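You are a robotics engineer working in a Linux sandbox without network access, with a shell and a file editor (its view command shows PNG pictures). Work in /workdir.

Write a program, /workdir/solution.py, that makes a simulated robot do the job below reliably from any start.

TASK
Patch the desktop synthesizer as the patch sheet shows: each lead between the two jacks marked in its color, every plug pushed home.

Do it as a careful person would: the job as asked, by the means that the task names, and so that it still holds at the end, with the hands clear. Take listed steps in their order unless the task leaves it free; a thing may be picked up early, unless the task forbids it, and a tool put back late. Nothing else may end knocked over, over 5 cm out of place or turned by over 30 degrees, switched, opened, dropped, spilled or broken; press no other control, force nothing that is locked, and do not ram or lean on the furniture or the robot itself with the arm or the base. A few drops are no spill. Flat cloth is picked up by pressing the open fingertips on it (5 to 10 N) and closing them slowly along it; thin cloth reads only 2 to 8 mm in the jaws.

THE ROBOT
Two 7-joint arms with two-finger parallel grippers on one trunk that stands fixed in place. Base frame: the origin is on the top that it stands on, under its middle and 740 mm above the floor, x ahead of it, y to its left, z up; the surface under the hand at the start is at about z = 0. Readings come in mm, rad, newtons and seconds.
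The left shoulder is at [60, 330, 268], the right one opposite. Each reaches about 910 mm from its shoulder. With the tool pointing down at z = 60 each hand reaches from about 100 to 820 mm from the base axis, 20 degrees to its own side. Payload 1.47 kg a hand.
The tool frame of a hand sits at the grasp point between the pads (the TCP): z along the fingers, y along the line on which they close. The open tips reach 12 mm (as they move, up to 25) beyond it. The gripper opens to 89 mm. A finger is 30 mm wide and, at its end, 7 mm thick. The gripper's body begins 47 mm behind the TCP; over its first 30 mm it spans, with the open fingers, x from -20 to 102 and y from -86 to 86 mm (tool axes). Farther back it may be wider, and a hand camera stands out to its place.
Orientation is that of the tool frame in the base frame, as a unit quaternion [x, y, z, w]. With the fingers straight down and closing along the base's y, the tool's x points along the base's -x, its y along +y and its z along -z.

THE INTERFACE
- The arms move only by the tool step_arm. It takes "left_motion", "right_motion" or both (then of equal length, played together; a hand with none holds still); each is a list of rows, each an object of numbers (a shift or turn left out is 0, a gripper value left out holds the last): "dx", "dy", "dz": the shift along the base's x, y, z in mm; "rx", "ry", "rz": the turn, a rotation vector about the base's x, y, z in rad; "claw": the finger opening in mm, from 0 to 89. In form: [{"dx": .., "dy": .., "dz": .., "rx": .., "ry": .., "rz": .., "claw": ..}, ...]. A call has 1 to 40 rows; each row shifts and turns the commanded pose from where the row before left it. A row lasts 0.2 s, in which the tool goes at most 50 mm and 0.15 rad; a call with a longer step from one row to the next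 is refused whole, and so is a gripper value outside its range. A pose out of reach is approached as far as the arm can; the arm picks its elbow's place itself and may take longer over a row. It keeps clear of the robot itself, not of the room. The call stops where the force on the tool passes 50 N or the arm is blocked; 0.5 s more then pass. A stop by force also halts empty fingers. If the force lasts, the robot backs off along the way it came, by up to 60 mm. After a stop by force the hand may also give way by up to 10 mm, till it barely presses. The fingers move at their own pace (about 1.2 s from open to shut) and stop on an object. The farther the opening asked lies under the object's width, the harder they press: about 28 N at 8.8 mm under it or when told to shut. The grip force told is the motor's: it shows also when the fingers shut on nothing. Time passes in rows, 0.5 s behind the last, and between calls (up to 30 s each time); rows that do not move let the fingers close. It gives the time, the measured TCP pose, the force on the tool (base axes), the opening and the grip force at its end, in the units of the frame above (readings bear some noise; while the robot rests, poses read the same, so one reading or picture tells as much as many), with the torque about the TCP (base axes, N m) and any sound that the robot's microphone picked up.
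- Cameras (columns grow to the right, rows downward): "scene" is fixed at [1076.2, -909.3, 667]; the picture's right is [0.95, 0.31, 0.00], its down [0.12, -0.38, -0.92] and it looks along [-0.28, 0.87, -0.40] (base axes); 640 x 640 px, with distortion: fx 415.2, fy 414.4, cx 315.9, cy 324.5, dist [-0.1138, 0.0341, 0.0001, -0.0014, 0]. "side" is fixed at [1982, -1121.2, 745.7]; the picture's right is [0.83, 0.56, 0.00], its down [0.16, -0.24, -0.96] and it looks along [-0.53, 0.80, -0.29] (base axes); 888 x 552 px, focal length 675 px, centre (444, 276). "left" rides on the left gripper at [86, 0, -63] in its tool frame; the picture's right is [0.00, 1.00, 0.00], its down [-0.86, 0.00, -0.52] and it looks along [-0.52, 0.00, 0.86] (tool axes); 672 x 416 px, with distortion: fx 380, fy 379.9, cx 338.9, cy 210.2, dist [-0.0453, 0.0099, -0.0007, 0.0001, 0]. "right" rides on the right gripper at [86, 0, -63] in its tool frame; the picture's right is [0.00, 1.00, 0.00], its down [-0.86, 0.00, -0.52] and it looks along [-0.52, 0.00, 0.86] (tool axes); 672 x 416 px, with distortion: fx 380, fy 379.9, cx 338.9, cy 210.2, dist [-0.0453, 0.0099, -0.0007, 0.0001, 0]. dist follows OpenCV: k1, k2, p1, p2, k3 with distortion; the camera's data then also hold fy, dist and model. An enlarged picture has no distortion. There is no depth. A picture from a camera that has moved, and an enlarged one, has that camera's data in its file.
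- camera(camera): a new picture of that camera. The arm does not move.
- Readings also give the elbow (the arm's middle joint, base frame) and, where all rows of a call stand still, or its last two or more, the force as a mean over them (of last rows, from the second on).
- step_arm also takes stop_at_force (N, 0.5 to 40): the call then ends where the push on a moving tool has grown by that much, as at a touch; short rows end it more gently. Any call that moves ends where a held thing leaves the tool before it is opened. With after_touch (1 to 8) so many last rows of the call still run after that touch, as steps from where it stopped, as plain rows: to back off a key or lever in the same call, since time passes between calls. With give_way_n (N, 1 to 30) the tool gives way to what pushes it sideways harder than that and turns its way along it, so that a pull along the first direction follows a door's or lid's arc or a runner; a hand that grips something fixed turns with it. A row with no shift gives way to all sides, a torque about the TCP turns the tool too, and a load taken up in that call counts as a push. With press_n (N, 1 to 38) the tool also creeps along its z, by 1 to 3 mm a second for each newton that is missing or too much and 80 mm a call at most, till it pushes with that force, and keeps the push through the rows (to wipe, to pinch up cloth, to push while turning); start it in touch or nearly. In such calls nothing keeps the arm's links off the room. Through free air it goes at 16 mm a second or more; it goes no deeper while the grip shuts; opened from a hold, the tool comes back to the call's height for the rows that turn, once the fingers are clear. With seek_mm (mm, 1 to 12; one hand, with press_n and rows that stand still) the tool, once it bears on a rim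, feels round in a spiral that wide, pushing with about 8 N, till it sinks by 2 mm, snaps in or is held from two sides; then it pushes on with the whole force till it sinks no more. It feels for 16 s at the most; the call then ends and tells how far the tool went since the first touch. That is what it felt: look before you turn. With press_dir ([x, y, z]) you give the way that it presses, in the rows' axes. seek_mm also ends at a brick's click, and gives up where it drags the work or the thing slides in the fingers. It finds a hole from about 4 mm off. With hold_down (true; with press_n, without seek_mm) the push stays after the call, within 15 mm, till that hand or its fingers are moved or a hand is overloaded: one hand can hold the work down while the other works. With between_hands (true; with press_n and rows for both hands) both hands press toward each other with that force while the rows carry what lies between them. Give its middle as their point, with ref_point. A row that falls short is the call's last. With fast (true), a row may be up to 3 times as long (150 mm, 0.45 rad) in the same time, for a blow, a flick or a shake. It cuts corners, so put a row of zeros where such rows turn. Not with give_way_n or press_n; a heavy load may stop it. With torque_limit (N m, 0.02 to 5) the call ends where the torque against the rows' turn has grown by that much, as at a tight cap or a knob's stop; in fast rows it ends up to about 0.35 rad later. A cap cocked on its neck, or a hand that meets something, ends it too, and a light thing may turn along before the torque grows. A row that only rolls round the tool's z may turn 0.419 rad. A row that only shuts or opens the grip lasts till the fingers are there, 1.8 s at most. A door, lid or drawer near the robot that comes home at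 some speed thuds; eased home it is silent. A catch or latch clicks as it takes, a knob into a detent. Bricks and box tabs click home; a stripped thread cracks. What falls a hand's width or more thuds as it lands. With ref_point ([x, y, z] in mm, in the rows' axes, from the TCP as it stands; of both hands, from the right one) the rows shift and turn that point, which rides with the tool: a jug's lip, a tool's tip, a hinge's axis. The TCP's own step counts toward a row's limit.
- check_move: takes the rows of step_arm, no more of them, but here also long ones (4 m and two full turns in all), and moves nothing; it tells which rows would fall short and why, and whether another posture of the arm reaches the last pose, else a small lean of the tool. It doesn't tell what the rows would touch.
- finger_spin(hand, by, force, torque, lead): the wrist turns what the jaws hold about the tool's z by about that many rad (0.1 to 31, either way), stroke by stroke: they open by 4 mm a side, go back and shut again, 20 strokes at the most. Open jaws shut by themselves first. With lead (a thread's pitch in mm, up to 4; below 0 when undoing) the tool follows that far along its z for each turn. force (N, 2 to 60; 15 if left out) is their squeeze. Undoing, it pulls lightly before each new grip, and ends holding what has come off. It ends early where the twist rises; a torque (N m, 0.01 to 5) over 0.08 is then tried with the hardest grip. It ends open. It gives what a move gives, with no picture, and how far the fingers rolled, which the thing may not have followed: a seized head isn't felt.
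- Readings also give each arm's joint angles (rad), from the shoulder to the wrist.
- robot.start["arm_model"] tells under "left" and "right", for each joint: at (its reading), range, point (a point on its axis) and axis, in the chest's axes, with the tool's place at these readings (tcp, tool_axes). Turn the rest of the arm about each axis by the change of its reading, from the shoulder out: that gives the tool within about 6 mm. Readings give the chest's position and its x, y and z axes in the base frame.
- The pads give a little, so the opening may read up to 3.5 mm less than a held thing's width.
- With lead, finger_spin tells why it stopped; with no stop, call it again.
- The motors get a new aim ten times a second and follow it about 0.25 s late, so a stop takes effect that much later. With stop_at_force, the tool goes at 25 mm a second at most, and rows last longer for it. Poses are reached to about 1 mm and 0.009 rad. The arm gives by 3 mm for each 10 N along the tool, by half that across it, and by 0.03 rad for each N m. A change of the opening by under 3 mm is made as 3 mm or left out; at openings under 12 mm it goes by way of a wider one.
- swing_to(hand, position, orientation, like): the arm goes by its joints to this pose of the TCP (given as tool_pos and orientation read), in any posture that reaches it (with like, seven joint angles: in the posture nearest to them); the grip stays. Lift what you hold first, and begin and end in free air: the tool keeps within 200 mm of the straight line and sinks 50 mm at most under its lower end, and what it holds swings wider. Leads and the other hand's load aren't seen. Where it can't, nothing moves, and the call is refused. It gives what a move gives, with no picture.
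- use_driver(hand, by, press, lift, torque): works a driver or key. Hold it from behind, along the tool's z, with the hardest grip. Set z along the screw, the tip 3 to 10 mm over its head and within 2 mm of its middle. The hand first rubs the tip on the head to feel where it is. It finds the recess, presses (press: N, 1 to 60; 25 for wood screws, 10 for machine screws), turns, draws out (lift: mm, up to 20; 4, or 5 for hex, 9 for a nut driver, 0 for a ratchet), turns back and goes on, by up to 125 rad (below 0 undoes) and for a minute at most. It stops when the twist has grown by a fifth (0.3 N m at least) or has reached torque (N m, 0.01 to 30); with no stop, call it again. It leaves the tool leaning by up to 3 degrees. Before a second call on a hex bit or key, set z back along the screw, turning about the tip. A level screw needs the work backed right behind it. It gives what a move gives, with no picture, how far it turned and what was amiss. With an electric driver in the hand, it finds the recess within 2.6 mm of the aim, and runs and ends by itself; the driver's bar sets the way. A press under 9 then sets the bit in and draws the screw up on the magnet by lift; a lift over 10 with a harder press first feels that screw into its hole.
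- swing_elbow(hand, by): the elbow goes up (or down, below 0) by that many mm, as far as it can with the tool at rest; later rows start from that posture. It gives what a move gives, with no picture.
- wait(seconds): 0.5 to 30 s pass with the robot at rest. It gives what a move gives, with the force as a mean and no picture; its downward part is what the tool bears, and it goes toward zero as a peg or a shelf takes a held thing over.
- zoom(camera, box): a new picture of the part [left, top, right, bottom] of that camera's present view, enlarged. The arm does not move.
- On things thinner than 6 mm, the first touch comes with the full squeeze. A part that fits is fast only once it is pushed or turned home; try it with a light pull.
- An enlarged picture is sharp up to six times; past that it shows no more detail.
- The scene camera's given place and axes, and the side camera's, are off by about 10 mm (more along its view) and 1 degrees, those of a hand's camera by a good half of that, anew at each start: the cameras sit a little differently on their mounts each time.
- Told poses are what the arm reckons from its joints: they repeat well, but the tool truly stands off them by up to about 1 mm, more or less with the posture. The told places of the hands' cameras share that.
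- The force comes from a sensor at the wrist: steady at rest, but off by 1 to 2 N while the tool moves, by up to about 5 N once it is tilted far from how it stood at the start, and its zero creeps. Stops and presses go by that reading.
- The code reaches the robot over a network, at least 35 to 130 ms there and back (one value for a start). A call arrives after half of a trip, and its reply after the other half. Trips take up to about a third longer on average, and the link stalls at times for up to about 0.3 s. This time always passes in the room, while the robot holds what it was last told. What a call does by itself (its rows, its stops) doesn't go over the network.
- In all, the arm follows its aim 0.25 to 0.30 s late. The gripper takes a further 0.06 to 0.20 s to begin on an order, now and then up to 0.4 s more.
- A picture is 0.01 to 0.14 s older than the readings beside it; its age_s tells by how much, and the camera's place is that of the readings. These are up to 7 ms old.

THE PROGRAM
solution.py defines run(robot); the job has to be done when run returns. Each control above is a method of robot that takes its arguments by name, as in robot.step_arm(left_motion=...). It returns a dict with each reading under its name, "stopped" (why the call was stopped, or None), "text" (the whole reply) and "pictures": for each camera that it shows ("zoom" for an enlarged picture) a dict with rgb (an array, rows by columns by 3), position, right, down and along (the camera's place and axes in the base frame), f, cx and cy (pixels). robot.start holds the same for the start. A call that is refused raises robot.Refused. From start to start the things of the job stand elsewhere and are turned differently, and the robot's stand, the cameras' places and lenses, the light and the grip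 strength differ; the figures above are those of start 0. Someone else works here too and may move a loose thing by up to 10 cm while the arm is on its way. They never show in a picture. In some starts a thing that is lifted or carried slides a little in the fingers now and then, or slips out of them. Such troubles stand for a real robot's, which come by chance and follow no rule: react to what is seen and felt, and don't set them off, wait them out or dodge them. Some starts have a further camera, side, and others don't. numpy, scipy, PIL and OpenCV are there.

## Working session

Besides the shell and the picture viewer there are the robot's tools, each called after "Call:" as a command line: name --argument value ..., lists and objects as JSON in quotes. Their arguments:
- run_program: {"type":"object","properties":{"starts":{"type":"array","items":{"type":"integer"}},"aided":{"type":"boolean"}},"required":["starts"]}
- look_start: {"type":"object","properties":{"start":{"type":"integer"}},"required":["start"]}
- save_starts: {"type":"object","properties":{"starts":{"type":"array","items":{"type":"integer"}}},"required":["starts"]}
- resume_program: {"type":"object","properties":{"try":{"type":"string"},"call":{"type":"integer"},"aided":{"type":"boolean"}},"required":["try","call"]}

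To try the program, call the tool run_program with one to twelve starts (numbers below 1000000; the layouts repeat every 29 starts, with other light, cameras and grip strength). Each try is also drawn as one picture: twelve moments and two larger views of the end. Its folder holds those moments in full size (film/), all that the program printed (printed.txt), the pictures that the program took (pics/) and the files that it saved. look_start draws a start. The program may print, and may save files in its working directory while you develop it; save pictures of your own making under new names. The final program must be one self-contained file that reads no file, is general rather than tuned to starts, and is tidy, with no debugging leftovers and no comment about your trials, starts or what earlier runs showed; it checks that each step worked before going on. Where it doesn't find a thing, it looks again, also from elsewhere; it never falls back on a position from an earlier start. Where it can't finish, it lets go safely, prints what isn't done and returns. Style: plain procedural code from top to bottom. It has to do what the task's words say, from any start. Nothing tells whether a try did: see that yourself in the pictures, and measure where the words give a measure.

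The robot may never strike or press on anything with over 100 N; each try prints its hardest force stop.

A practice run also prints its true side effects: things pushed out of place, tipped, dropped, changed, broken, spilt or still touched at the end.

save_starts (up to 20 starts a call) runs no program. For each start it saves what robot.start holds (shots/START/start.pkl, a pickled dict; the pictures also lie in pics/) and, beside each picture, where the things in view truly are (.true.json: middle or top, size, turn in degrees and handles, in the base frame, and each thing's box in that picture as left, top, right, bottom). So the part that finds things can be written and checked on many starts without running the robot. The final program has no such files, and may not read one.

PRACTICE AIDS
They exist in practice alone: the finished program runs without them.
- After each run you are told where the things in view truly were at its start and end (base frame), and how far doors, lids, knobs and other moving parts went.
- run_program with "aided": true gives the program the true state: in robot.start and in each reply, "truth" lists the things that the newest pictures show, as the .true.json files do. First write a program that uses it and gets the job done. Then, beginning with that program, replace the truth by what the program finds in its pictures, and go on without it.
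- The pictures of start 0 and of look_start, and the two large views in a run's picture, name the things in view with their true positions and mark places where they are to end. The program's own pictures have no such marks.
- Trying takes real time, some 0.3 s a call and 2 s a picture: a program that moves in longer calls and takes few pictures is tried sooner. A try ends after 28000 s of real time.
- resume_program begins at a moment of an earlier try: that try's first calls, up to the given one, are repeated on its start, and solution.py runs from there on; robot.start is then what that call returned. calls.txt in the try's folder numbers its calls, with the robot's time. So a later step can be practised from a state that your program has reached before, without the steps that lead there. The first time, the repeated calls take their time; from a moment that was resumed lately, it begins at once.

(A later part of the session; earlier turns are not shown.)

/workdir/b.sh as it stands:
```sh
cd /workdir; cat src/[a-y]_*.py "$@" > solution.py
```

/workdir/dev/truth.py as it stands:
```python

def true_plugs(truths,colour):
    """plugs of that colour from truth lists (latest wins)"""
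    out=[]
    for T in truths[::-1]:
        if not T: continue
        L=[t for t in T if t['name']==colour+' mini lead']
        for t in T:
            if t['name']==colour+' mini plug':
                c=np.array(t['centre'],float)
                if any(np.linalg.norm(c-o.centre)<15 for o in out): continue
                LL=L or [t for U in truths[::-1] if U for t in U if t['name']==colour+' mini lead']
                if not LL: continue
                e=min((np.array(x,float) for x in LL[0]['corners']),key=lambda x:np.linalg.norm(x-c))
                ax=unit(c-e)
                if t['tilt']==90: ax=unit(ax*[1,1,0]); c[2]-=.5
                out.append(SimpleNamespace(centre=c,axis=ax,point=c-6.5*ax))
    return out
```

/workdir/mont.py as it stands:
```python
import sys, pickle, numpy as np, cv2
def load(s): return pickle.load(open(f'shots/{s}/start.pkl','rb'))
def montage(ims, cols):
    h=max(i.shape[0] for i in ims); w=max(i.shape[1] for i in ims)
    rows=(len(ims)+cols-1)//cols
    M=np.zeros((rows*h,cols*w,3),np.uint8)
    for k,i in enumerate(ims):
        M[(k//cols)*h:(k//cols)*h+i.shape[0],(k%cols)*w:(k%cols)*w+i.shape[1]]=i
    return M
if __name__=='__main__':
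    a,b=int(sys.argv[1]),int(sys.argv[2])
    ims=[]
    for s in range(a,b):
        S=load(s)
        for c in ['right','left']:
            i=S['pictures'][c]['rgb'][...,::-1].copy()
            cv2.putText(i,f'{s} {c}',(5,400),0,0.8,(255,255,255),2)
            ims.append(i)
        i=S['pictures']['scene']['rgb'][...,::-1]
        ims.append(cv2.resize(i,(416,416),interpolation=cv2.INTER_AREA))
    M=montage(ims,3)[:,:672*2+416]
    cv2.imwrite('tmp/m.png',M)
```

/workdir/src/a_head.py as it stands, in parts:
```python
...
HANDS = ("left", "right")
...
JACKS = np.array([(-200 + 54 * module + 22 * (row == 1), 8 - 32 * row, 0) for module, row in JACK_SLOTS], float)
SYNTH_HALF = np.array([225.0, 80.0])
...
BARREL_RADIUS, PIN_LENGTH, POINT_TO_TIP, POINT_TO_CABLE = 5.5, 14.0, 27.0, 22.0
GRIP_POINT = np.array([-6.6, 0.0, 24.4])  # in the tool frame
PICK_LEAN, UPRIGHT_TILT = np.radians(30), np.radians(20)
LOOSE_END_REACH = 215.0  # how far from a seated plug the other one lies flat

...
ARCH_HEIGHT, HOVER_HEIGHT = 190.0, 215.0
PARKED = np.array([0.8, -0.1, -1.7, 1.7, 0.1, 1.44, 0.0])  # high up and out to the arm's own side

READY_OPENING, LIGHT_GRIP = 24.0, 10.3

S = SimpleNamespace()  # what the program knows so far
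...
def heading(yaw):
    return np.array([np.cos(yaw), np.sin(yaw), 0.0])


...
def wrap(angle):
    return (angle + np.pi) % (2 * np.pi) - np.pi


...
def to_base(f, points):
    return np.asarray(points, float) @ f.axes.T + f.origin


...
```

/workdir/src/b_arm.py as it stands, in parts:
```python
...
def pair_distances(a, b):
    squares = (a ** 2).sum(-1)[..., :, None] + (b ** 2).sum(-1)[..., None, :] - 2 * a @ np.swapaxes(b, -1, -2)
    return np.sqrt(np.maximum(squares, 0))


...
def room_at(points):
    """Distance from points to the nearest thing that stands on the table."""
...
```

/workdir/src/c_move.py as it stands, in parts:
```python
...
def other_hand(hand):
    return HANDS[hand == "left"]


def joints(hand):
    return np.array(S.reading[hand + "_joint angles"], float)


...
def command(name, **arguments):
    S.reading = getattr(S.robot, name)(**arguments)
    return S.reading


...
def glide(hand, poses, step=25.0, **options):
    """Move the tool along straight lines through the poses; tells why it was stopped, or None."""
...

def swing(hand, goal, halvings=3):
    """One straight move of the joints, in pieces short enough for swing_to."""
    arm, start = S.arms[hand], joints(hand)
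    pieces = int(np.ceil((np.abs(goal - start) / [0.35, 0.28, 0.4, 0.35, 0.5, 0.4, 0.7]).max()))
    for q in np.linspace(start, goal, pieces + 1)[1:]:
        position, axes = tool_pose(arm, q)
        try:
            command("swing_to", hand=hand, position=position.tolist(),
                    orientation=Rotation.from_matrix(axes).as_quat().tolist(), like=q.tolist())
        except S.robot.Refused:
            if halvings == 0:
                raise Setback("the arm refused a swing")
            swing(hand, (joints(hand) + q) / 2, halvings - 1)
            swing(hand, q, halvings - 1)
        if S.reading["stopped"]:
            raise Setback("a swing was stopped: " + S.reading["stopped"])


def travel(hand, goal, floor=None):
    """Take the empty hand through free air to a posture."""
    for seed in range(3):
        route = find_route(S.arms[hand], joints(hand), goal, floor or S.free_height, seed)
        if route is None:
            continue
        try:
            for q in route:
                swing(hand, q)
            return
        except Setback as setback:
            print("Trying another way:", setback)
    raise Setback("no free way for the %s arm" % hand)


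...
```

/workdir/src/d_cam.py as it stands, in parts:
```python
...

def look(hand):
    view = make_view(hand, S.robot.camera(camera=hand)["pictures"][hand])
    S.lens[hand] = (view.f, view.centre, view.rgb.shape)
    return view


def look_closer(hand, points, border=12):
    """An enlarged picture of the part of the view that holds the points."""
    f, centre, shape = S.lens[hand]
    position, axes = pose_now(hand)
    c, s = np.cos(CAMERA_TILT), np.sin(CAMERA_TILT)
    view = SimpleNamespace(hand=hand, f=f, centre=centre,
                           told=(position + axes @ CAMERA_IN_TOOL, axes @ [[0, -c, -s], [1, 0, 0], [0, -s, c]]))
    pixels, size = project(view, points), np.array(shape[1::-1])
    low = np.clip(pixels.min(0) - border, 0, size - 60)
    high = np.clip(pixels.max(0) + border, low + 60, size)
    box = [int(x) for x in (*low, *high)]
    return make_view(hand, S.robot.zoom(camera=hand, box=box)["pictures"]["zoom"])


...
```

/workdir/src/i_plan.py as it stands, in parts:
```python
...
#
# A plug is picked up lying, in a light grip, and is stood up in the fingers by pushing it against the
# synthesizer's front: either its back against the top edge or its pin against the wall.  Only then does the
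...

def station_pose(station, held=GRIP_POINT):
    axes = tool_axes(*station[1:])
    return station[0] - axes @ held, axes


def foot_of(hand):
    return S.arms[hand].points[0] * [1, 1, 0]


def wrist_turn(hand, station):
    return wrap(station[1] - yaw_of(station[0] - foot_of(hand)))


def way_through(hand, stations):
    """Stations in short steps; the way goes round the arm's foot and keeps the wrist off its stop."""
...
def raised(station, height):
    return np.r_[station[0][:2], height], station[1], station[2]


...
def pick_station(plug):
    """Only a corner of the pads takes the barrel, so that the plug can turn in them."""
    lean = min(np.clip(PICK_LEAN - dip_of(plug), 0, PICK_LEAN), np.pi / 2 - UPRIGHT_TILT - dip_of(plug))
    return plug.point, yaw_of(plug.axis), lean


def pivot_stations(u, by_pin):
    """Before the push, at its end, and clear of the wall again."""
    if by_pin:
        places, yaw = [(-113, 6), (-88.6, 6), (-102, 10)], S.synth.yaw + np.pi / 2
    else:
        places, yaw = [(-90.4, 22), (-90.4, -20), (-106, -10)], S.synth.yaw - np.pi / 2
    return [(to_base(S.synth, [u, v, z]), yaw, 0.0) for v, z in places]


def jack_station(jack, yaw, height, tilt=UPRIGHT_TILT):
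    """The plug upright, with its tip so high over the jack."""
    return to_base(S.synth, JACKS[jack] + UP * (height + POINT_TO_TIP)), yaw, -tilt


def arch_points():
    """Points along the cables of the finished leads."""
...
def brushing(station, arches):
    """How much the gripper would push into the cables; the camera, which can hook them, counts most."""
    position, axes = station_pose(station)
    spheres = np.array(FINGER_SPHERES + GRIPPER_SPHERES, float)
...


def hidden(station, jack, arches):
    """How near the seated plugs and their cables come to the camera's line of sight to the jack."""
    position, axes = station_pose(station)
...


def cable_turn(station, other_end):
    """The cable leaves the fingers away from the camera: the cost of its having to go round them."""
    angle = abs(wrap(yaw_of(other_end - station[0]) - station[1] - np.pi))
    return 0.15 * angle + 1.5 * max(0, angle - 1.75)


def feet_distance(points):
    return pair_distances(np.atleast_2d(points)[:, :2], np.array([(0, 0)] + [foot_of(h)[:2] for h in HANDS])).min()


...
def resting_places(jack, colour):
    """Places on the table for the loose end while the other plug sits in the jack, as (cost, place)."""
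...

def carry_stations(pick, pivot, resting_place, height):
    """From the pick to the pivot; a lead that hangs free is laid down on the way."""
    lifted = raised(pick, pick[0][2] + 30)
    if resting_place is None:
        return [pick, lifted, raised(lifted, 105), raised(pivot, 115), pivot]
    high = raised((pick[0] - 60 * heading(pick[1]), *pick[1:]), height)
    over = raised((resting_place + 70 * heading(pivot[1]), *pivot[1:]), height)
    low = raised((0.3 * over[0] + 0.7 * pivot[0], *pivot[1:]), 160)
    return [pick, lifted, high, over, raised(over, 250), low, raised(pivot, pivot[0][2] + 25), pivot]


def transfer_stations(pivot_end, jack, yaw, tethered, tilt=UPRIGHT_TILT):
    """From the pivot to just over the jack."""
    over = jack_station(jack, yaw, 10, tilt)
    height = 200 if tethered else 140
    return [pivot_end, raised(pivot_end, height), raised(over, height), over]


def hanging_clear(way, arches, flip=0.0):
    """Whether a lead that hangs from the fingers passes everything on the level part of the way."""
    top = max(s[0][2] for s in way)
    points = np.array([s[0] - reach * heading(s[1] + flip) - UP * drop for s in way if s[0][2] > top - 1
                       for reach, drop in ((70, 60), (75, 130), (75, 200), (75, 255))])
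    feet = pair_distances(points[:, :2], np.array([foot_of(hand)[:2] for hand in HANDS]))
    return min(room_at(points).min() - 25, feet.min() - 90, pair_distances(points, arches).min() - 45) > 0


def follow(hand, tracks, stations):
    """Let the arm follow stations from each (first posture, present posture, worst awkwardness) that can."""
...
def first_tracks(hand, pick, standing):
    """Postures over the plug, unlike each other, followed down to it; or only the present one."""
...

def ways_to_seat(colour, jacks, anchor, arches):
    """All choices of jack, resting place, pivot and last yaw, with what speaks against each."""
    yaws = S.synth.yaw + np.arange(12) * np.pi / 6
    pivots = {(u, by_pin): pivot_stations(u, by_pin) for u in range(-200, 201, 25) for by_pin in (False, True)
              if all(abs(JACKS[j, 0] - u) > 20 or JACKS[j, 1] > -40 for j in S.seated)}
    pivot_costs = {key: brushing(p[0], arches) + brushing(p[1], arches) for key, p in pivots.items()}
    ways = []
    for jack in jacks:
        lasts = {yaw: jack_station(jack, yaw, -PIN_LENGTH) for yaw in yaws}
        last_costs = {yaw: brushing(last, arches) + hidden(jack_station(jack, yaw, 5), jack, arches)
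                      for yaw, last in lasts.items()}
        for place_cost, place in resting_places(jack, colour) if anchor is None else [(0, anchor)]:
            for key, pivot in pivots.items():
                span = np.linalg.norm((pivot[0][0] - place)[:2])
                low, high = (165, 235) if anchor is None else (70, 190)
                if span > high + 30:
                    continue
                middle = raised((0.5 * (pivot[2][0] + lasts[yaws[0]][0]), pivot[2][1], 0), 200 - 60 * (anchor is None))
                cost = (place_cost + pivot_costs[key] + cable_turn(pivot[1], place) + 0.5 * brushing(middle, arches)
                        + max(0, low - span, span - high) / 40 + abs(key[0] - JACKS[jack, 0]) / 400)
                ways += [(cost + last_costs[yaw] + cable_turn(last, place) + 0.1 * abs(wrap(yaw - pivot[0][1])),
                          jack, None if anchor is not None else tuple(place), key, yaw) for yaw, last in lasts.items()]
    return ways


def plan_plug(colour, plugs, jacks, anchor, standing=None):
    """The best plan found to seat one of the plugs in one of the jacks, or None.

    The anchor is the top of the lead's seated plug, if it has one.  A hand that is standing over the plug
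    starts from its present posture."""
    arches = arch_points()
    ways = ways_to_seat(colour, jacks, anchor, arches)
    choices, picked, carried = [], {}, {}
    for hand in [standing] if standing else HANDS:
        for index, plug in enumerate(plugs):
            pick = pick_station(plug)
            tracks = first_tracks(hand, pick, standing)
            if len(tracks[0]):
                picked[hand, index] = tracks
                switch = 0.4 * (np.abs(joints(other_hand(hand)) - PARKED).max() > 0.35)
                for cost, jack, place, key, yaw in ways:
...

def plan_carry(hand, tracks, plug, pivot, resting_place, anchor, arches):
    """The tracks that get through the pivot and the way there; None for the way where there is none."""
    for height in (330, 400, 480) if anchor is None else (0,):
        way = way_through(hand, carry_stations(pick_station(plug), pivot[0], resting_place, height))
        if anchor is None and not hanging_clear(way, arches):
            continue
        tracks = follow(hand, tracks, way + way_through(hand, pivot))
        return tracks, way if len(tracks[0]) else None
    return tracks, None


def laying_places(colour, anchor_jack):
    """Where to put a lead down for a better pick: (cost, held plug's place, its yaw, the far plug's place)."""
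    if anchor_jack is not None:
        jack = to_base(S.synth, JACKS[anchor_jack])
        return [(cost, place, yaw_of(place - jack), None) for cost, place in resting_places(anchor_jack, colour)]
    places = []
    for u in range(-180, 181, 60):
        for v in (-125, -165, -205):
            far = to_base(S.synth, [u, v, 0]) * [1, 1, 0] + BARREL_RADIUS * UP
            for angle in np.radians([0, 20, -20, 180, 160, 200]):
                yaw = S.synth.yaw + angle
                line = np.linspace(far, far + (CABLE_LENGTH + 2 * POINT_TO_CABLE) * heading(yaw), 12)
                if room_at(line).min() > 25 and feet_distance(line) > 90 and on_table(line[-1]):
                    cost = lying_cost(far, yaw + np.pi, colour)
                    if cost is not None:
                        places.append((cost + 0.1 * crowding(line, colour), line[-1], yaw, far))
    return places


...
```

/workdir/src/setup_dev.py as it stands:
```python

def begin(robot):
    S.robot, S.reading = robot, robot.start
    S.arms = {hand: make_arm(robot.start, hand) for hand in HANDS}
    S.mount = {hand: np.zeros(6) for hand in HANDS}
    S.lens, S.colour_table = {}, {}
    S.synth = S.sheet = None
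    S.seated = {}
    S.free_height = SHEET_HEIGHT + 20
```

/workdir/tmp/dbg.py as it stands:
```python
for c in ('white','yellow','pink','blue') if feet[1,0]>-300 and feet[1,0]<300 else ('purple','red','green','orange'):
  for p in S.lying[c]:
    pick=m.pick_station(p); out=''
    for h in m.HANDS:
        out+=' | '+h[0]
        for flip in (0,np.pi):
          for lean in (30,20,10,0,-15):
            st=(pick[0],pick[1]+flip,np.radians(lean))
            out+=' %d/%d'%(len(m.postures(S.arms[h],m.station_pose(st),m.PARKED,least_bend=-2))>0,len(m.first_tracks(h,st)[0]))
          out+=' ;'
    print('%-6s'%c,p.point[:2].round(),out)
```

```bash
cd /workdir; cp -r src tmp/src_old; python3 - <<'E'
def sub(f,a,b,n=1):
    s=open('/workdir/src/'+f).read(); assert a in s,(f,a); open('/workdir/src/'+f,'w').write(s.replace(a,b,n))
def cut(f,a,b,new):
    s=open('/workdir/src/'+f).read(); i=s.index(a); j=s.index(b,i) if b else len(s); open('/workdir/src/'+f,'w').write(s[:i]+new+s[j:])
sub('a_head.py','READY_OPENING, LIGHT_GRIP = 24.0, 10.3','READY_OPENING = 24.0')
sub('a_head.py','GRIP_POINT = np.array([-6.6, 0.0, 24.4])  # in the tool frame\n','GRIP_POINT = np.array([-6.6, 0.0, 24.4])  # in the tool frame\nPINCH_POINT = np.array([-11.3, 0.0, 22.0])  # the plug turns about this point of the pads\n')
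sub('d_cam.py','''def look(hand):
''','''def look(hand):
    command("wait", seconds=0.5)
''')
sub('d_cam.py','''    f, centre, shape = S.lens[hand]
''','''    command("wait", seconds=0.5)
    f, centre, shape = S.lens[hand]
''')
cut('c_move.py','        except S.robot.Refused:','        if S.reading["stopped"]:','''        except S.robot.Refused as refusal:
            note("refused", refusal, joints(hand), q)
            if halvings == 0:
                glide(hand, [(position, axes)])
            else:
                swing(hand, (joints(hand) + q) / 2, halvings - 1)
                swing(hand, q, halvings - 1)
''')
sub('c_move.py','halvings=3','halvings=2')
sub('c_move.py','''                swing(hand, q)
            return
''','''                swing(hand, q)
            if np.abs(joints(hand) - goal).max() < 0.35:
                return
''')
# planner
cut('i_plan.py','# A plug is picked up lying','def station_pose','''# A plug is picked up lying and is stood up in the fingers by pushing its pin against the synthesizer's front.
# Only then does the gripper fit between the seated plugs.  A station is (place of the plug's point, yaw, lean).

''')
cut('i_plan.py','def pivot_stations','def jack_station','''def pivot_stations(u):
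    """Before the push against the front, at its end, and clear of the wall again."""
    return [(to_base(S.synth, [u, -SYNTH_HALF[1] - gap, z]), S.synth.yaw + np.pi / 2, 0.0)
            for gap, z in ((33, 6), (8, 6), (27, 14))]


''')
cut('i_plan.py','def cable_turn','def feet_distance','''def winding(hand, stations, other_end, tethered):
    """The cable leaves the fingers away from the camera: the cost of its going round them, and of its twist."""
    places = np.array([station[0] for station in stations])
    outward, toward = [np.unwrap(np.arctan2(d[:, 1], d[:, 0])) for d in (places - foot_of(hand), other_end - places)]
    turns = wrap(np.array([station[1] for station in stations]) - outward)
    angles = outward + turns + np.pi - toward
    angles += wrap(angles[0]) - angles[0]
    twist = angles[-1] - angles[0] - (toward[-1] - toward[0])
    cost = 0.15 * np.abs(angles) + np.maximum(0, np.abs(angles) - 1.9) + 5 * np.maximum(0, np.abs(angles) - 2.6)
    return cost.sum() + 0.3 * abs(twist) * tethered + 0.1 * np.abs(np.diff(turns)).sum()


''')
cut('i_plan.py','def carry_stations','def hanging_clear','''def carry_stations(pick, pivot, resting_place, height):
    """From the pick to over the pivot; a lead that hangs free is laid down on the way."""
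    lifted = raised(pick, pick[0][2] + 30)
    if resting_place is None:
        height = max(110, lifted[0][2] + 110 * (room_at(pick[0][None])[0] < 30))
        nearer = raised((0.6 * pick[0] + 0.4 * pivot[0], pick[1], 0), height)
        return [pick, lifted, raised(lifted, height - 20), nearer, raised(pivot, height), raised(pivot, 85)]
    high = raised((pick[0] - 60 * heading(pick[1]), *pick[1:]), height)
    over = raised((resting_place + 70 * heading(pivot[1]), *pivot[1:]), height)
    low = raised((0.3 * over[0] + 0.7 * pivot[0], *pivot[1:]), 160)
    return [pick, lifted, high, over, raised(over, 250), low, raised(pivot, 85)]


def transfer_stations(pivot_end, jack, yaw, arches, tilt=UPRIGHT_TILT):
    """From the pivot to just over the jack, high enough to pass the cables on the way."""
    over = jack_station(jack, yaw, 9, tilt)
    near = pair_distances(arches[:, :2], np.linspace(pivot_end[0], over[0], 10)[:, :2]).min(1) < 35
    height = np.clip(arches[near, 2].max(initial=0) + 35, 135, 225)
    return [pivot_end, raised(pivot_end, height), raised(over, height), over]


''')
cut('i_plan.py','def ways_to_seat','def plan_carry','''def ways_to_seat(colour, jacks, anchor, arches):
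    """All choices of jack, place of the lead's other end, pivot and last yaw, with what speaks against each."""
    yaws = S.synth.yaw + np.arange(12) * np.pi / 6
    pivots = {u: pivot_stations(u) for u in range(-200, 201, 25)
              if all(abs(JACKS[j, 0] - u) > 20 or JACKS[j, 1] > -40 for j in S.seated)}
    pivot_costs = {u: brushing(p[0], arches) + brushing(p[1], arches) for u, p in pivots.items()}
    shortest, longest = (165, 235) if anchor is None else (70, 190)
    ways = []
    for jack in jacks:
        last_costs = {yaw: brushing(jack_station(jack, yaw, -PIN_LENGTH), arches)
                      + hidden(jack_station(jack, yaw, 5), jack, arches) for yaw in yaws}
        for place_cost, place in resting_places(jack, colour) if anchor is None else [(0, anchor)]:
            for u, pivot in pivots.items():
                span = np.linalg.norm((pivot[0][0] - place)[:2])
                if span < longest + 20:
                    cost = (place_cost + pivot_costs[u] + max(0, shortest - span, span - longest) / 40
                            + abs(u - JACKS[jack, 0]) / 400)
                    ways += [(cost + last_costs[yaw], jack, tuple(place), u, yaw) for yaw in yaws]
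    return ways


def plan_plug(colour, plugs, jacks, anchor, standing=None):
    """The best plan found to seat one of the plugs in one of the jacks, or None.

    The anchor is the top of the lead's seated plug, if it has one.  A hand that is standing over the plug
    starts from its present posture."""
    arches, tethered = arch_points(), anchor is not None
    ways = ways_to_seat(colour, jacks, anchor, arches)
    choices, picked, carried = [], {}, {}
    for hand in [standing] if standing else HANDS:
        switch = 0.4 * (np.abs(joints(other_hand(hand)) - PARKED).max() > 0.35)
        for index, plug in enumerate(plugs):
            pick = pick_station(plug)
            picked[hand, index] = first_tracks(hand, pick, standing)
            if len(picked[hand, index][0]) == 0:
                continue
            for cost, jack, place, u, yaw in ways:
                stations = [pick] * tethered + [pivot_stations(u)[0], jack_station(jack, yaw, 0)]
                if max(abs(wrist_turn(hand, station)) for station in stations[-2:]) < 2.95:
                    cost += switch + winding(hand, stations, np.array(place), tethered) + picked[hand, index][2].min()
                    choices.append((cost, hand, index, jack, place, u, yaw))
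    best, tried = None, 0
    for cost, hand, index, jack, place, u, yaw in sorted(choices, key=lambda choice: choice[0]):
        if tried > 600 or best and (cost > best.cost or tried > 80):
            break
        pivot, resting_place = pivot_stations(u), None if tethered else np.array(place)
        if (hand, index, place, u) not in carried:
            carried[hand, index, place, u] = plan_carry(hand, picked[hand, index], plugs[index], pivot, resting_place, arches)
            tried += 1
        tracks, carry = carried[hand, index, place, u]
        if carry is None:
            continue
        stations = transfer_stations(pivot[2], jack, yaw, arches) + [jack_station(jack, yaw, -PIN_LENGTH)]
        first, _, worst = follow(hand, tracks, way_through(hand, stations + [raised(stations[-1], HOVER_HEIGHT)]))
        tried += 0.5
        if len(first):
            cost += worst.min() - picked[hand, index][2].min()
            if best is None or cost < best.cost:
                best = SimpleNamespace(cost=cost, hand=hand, posture=first[worst.argmin()], plug=plugs[index],
                                       pick=pick_station(plugs[index]), jack=jack, carry=carry, pivot=pivot, yaw=yaw,
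                                       resting_place=resting_place)
    return best


''')
cut('i_plan.py','def plan_carry','def laying_places','''def plan_carry(hand, tracks, plug, pivot, resting_place, arches):
    """The tracks that get through the pivot and the way there; None for the way where there is none."""
    for height in (330, 400, 480):
        way = way_through(hand, carry_stations(pick_station(plug), pivot[0], resting_place, height))
        if resting_place is None or hanging_clear(way, arches):
            tracks = follow(hand, tracks, way + way_through(hand, way[-1:] + pivot))
            return tracks, way if len(tracks[0]) else None
    return tracks, None


''')
E
cat tmp/t8.py
```

```text
import sys; sys.path.insert(0,'/workdir')
import pickle,time,glob,numpy as np,cv2
import solution as m
from types import SimpleNamespace as NS
np.set_printoptions(precision=1,suppress=True,linewidth=170)
S=m.S
for s in map(int,sys.argv[1:]):
    d=pickle.load(open(f'/workdir/runs/016_start{s}/views/survey.pkl','rb'))
    m.begin(NS(start=pickle.load(open(f'/workdir/shots/{s}/start.pkl','rb'))))
    S.synth,S.sheet,S.mount,S.reading=d['synth'],d['sheet'],d['mount'],d['reading']; S.free_height=190
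    import json
    T=[v.truth for v in d['views']+d['cal']]+[S.robot.start.get('truth')]+[json.load(open(f)) for f in glob.glob(f'/workdir/shots/{s}/pics/*.true.json')]
    T=[t if not isinstance(t,dict) else t.get('things') for t in T]
    S.lying={c:m.true_plugs(T,c) for c in m.COLOURS}
    for c,p in S.lying.items():
        if len(p)==1: p.append(NS(point=p[0].point-294*p[0].axis,axis=-p[0].axis))
    def lane(c,a,b,w):
        A,B=S.lying[a],S.lying[b]
        S.lying[c]=[NS(point=p.point+w*(min(B,key=lambda o:np.linalg.norm(o.point-p.point)).point-p.point),axis=p.axis) for p in A]
    lane('pink','yellow','blue',.5); lane('white','yellow','blue',-.5); lane('purple','red','green',-1)
    pts=[p.point[:2] for P in S.lying.values() for p in P]+[m.foot_of(h)[:2] for h in m.HANDS]
    S.table=cv2.convexHull(np.array(pts,np.float32))
    patch=d['patch']
    feet=np.array([m.to_frame(S.synth,m.foot_of(h)) for h in m.HANDS])
    print('start',s,'feet',feet[:,:2].ravel())
    rev=any(f[1]<0 and 0<f[0]<260 for f in feet)
    order=sorted(patch,key=lambda c:m.JACKS[patch[c],0].mean()*(-1 if rev else 1))
    if 'DBG' in __import__('os').environ: exec(open('/workdir/tmp/dbg.py').read()); break
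    for c in order:
        plugs=S.lying[c]; jacks=list(patch[c]); anchor=None
        for k in range(2):
            t=time.time(); p=m.plan_plug(c,plugs,jacks,anchor)
            if p is None or p.cost>3.5:
                mv=m.plan_move(c,plugs,None if k==0 else first)
                print('     direct',p and round(p.cost,2),'move',mv and (mv.hand,round(mv.cost,2),max(x[0][2] for x in mv.carry),[m.to_frame(S.synth,l.point)[:2].round() for l in mv.laid]),'%.1f'%(time.time()-t))
                if mv: plugs=mv.laid; p=m.plan_plug(c,plugs,jacks,anchor)
            if p: first=p.jack
            if p is None: print('  ',c,k,'NONE',len(plugs),'%.1f'%(time.time()-t)); 
            else:
                pv=m.to_frame(S.synth,p.pivot[1][0]); 
                print('  %-6s %s %s j%d(%d,%d) %.2f pivot %s u=%d yaw %d H %d rest %s  %.1fs'%(c,p.hand[0],'' if k else 'FB'[int(m.to_frame(S.synth,p.plug.point)[1]>-90)],p.jack,*m.JACKS[p.jack,:2],p.cost,'pin' if pv[2]>0 else 'rear',round(pv[0]),round(np.degrees(m.wrap(p.yaw-S.synth.yaw))),max(x[0][2] for x in p.carry),p.resting_place and m.to_frame(S.synth,p.resting_place)[:2].round(),time.time()-t))
                S.reading=dict(S.reading); S.reading[p.hand+'_joint angles']=p.posture; S.reading[m.other_hand(p.hand)+'_joint angles']=m.PARKED
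            if p is None:
                for j in jacks: S.seated[j]=c
                break
            S.seated[p.jack]=c; jacks.remove(p.jack)
            if k==0:
                J=m.to_base(S.synth,m.JACKS[p.jack]); anchor=J+[0,0,35]
                plugs=[NS(point=np.array(p.resting_place),axis=m.unit((p.resting_place-J)*[1,1,0]))]
        S.lying[c]=[]
```

```bash
cd /workdir; sed -i "s/p.resting_place and m.to_frame/p.resting_place is not None and m.to_frame/; s/pivot %s u=%d/%s u=%d/; s/'pin' if pv\[2\]>0 else 'rear'/''/" tmp/t8.py; ./b.sh src/setup_dev.py dev/truth.py; (python3 tmp/t8.py 0 7 > tmp/a.txt &  python3 tmp/t8.py 6 4 > tmp/b.txt; wait); cat tmp/a.txt tmp/b.txt
```

```text
start 0 feet [ 214.9  347.4 -445.   342.3]
  red    r B j1(-200,-56) 1.46  u=-200 yaw 90 H 330 rest [ -48. -208.]  2.6s
  red    r  j2(-146,8) 2.23  u=-50 yaw 90 H 110 rest False  0.3s
  orange r B j5(-92,8) 1.70  u=0 yaw 90 H 330 rest [-148. -200.]  2.6s
  orange r  j4(-146,-56) 2.90  u=50 yaw -120 H 110 rest False  0.5s
  yellow l F j8(-38,8) 1.99  u=-50 yaw 90 H 330 rest [ 114. -144.]  1.8s
     direct 5.19 move ('left', np.float64(0.23), np.float64(105.0), [array([ 114., -144.])]) 0.8
  yellow l  j3(-124,-24) 5.19  u=-125 yaw 90 H 110 rest False  1.1s
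  green  r B j10(16,8) 1.97  u=100 yaw 90 H 330 rest [ -40. -200.]  2.8s
  green  r  j7(-92,-56) 3.47  u=100 yaw -120 H 110 rest False  0.4s
  pink   l F j14(92,-24) 1.80  u=125 yaw 90 H 330 rest [ -16. -210.]  2.2s
     direct 4.16 move ('left', np.float64(0.36), np.float64(105.0), [array([  36., -232.])]) 0.6
  pink   l  j9(-38,-56) 4.31  u=25 yaw -150 H 110 rest False  0.8s
  purple l F j13(70,8) 2.78  u=100 yaw 90 H 400 rest [ -37. -178.]  2.1s
     direct 5.59 move ('left', np.float64(0.31), np.float64(105.0), [array([  70., -207.])]) 0.8
  purple l  j12(16,-56) 5.75  u=0 yaw -120 H 110 rest False  1.0s
  blue   l F j17(124,-56) 1.56  u=125 yaw 90 H 330 rest [ -28. -208.]  1.0s
     direct 5.47 move ('left', np.float64(0.42), np.float64(105.0), [array([ -28., -208.])]) 0.6
  blue   l  j11(38,-24) 5.47  u=75 yaw 90 H 110 rest False  1.0s
     direct 4.82 move ('left', np.float64(0.35), np.float64(335.5), [array([ 114., -125.]), array([-180., -125.])]) 6.9
  white  l F j18(178,8) 3.99  u=100 yaw -150 H 330 rest [ 234. -200.]  10.3s
     direct 5.01 move ('left', np.float64(0.31), np.float64(105.0), [array([  71., -178.])]) 0.5
  white  l  j15(70,-56) 5.67  u=50 yaw -120 H 110 rest False  1.2s
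start 7 feet [ 230.7  423.  -419.7  311. ]
  red    r B j2(-146,8) 1.90  u=-200 yaw 90 H 330 rest [ -38. -178.]  2.2s
     direct 3.55 move ('right', np.float64(0.43), np.float64(105.0), [array([-146., -207.])]) 0.7
  red    r  j1(-200,-56) 3.50  u=0 yaw -150 H 110 rest False  1.2s
  orange r F j5(-92,8) 2.27  u=0 yaw 90 H 330 rest [-148. -200.]  2.0s
  orange r  j4(-146,-56) 3.40  u=50 yaw -120 H 110 rest False  0.8s
  yellow l F j8(-38,8) 2.38  u=-50 yaw 90 H 330 rest [ 114. -144.]  2.6s
     direct 5.17 move ('left', np.float64(0.34), np.float64(105.0), [array([ 114., -144.])]) 0.8
  yellow l  j3(-124,-24) 5.17  u=-125 yaw 90 H 110 rest False  1.1s
     direct 6.48 move ('right', np.float64(0.61), np.float64(335.5), [array([-234., -125.]), array([  60., -125.])]) 7.2
  green  r F j10(16,8) 1.48  u=75 yaw 90 H 330 rest [ -92. -178.]  9.9s
  green  r  j7(-92,-56) 3.29  u=125 yaw -120 H 110 rest False  0.5s
  pink   l F j14(92,-24) 2.25  u=100 yaw 90 H 330 rest [ -60. -176.]  1.2s
     direct 4.04 move ('right', np.float64(0.41), np.float64(105.0), [array([ -60., -176.])]) 0.9
  pink   l  j9(-38,-56) 4.04  u=25 yaw -150 H 110 rest False  1.5s
  purple r F j13(70,8) 2.10  u=125 yaw 90 H 330 rest [ -38. -178.]  0.8s
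     direct 3.75 move ('right', np.float64(0.4), np.float64(105.0), [array([ -38., -178.])]) 0.7
  purple r  j12(16,-56) 3.75  u=125 yaw -90 H 110 rest False  1.0s
  blue   l F j17(124,-56) 2.51  u=125 yaw 90 H 330 rest [ -28. -208.]  0.9s
     direct 5.18 move ('right', np.float64(0.56), np.float64(105.0), [array([ -28., -208.])]) 0.5
  blue   l  j11(38,-24) 5.18  u=75 yaw 90 H 110 rest False  0.8s
     direct 6.38 move ('left', np.float64(0.3), np.float64(335.5), [array([ 234., -125.]), array([ -60., -125.])]) 5.4
  white  l F j15(70,-56) 5.29  u=100 yaw 120 H 330 rest [-116. -164.]  7.8s
     direct 9.98 move ('right', np.float64(0.37), np.float64(105.0), [array([-116., -164.])]) 0.7
  white  l  j18(178,8) 9.98  u=-125 yaw -180 H 110 rest False  1.2s
start 6 feet [-507.2 -184.1  152.8 -179.6]
     direct None move ('right', np.float64(1.97), np.float64(335.5), [array([-294., -125.]), array([   0., -125.])]) 0.6
  white  r F j15(70,-56) 3.05  u=-150 yaw 90 H 330 rest [ -37. -242.]  1.7s
     direct None move ('left', np.float64(1.86), np.float64(105.0), [array([ -37., -242.])]) 0.2
   white 1 NONE 1 0.3
  blue   r F j11(38,-24) 3.00  u=-150 yaw 60 H 400 rest [ -18. -232.]  0.4s
     direct 12.94 move ('left', np.float64(0.84), np.float64(105.0), [array([ -18., -232.])]) 0.6
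  blue   l  j17(124,-56) 12.94  u=-75 yaw 90 H 110 rest False  1.1s
  purple l F j13(70,8) 2.78  u=-200 yaw 90 H 330 rest [ -37. -178.]  3.3s
     direct 11.19 move ('left', np.float64(0.95), np.float64(105.0), [array([ -37., -178.])]) 0.7
  purple l  j12(16,-56) 11.19  u=-75 yaw -120 H 110 rest False  1.2s
     direct None move ('right', np.float64(1.72), np.float64(335.5), [array([-294., -125.]), array([   0., -125.])]) 0.8
  pink   l F j14(92,-24) 2.92  u=-150 yaw 90 H 330 rest [ -15. -210.]  1.5s
     direct None move ('left', np.float64(0.71), np.float64(105.0), [array([ -15., -210.])]) 0.3
   pink 1 NONE 1 0.4
  green  r B j10(16,8) 3.06  u=-200 yaw 90 H 330 rest [ -40. -200.]  3.8s
     direct 10.41 move ('left', np.float64(1.32), np.float64(105.0), [array([ -40., -200.])]) 0.5
  green  l  j7(-92,-56) 10.41  u=-75 yaw -90 H 110 rest False  0.9s
     direct None move ('right', np.float64(1.88), np.float64(335.5), [array([-294., -125.]), array([   0., -125.])]) 0.7
  yellow l F j3(-124,-24) 1.68  u=-150 yaw 120 H 330 rest [ -16. -210.]  1.2s
     direct 5.58 move ('left', np.float64(0.74), np.float64(105.0), [array([ -16., -210.])]) 0.4
  yellow l  j8(-38,8) 5.58  u=-125 yaw 90 H 110 rest False  0.6s
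  orange r B j4(-146,-56) 2.56  u=-150 yaw 150 H 400 rest [ -38. -242.]  2.5s
     direct 5.82 move ('left', np.float64(1.62), np.float64(105.0), [array([ -38., -242.])]) 0.5
  orange l  j5(-92,8) 5.82  u=-125 yaw 90 H 110 rest False  0.7s
  red    r B j1(-200,-56) 1.73  u=-200 yaw 90 H 330 rest [-352. -208.]  2.0s
     direct None move None 0.4
   red 1 NONE 1 0.4
start 4 feet [-192.  -204.2  462.1 -115.6]
     direct None move ('left', np.float64(2.1), np.float64(335.5), [array([ 234., -125.]), array([ -60., -125.])]) 0.6
  red    r F j2(-146,8) 2.96  u=125 yaw 90 H 330 rest [ -39. -178.]  3.4s
     direct 12.48 move ('right', np.float64(0.88), np.float64(105.0), [array([ -39., -178.])]) 0.7
  red    r  j1(-200,-56) 12.48  u=0 yaw 90 H 110 rest False  1.2s
     direct None move ('left', np.float64(1.77), np.float64(335.5), [array([ 234., -125.]), array([ -60., -125.])]) 0.6
  orange r F j5(-92,8) 2.95  u=125 yaw 90 H 330 rest [ -36. -200.]  1.9s
     direct 12.09 move None 0.7
  orange r  j4(-146,-56) 12.09  u=25 yaw 120 H 110 rest False  0.7s
  yellow l B j8(-38,8) 2.77  u=100 yaw 90 H 400 rest [ -38. -207.]  1.4s
     direct 10.53 move None 0.5
  yellow r  j3(-124,-24) 10.53  u=25 yaw 90 H 110 rest False  0.5s
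     direct None move ('left', np.float64(2.06), np.float64(335.5), [array([ 234., -125.]), array([ -60., -125.])]) 0.5
  green  r F j10(16,8) 2.50  u=100 yaw 90 H 330 rest [ -40. -200.]  1.6s
     direct 8.31 move None 0.5
  green  r  j7(-92,-56) 8.31  u=50 yaw -60 H 110 rest False  0.5s
  pink   l B j14(92,-24) 2.13  u=125 yaw 60 H 330 rest [ -15. -210.]  1.4s
     direct 3.75 move ('right', np.float64(0.85), np.float64(105.0), [array([ -15., -210.])]) 0.5
  pink   r  j9(-38,-56) 3.75  u=25 yaw -150 H 110 rest False  0.8s
     direct None move ('left', np.float64(2.2), np.float64(335.5), [array([ 234., -125.]), array([ -60., -125.])]) 0.5
  purple r F j13(70,8) 2.41  u=125 yaw 90 H 330 rest [ -37. -178.]  1.7s
     direct 6.12 move None 0.8
  purple r  j12(16,-56) 6.12  u=50 yaw -120 H 110 rest False  0.8s
  blue   l B j17(124,-56) 2.09  u=125 yaw 60 H 330 rest [ -28. -208.]  1.2s
     direct 5.54 move None 0.4
  blue   r  j11(38,-24) 5.54  u=75 yaw 90 H 110 rest False  0.4s
  white  l F j18(178,8) 2.23  u=200 yaw 90 H 480 rest [  26. -144.]  0.6s
     direct 4.49 move ('right', np.float64(1.28), np.float64(105.0), [array([  26., -144.])]) 0.5
  white  r  j15(70,-56) 4.49  u=100 yaw -120 H 110 rest False  0.7s
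```

```bash
cd /workdir; python3 - <<'E'
import pickle,cv2,numpy as np,glob
from mont import montage
ims=[]
for f in ['runs/018_start0/views/001_held.pkl','runs/018_start0/views/004_held.pkl','runs/018_start145/views/004_held.pkl','runs/018_start87/views/001_held.pkl']+sorted(glob.glob('runs/017_start*/views/*_held.pkl')):
    v=pickle.load(open(f,'rb'))['views'][0]
    i=v.rgb[70:260,250:400,::-1]; i=cv2.resize(i,None,fx=1.5,fy=1.5,interpolation=cv2.INTER_CUBIC); cv2.putText(i,f[5:].replace('views/','').replace('start','')[:-9],(2,12),0,.45,(0,255,255),1); ims.append(i)
cv2.imwrite('tmp/m.png',montage(ims,6))
E
```

```text
(no output)
```

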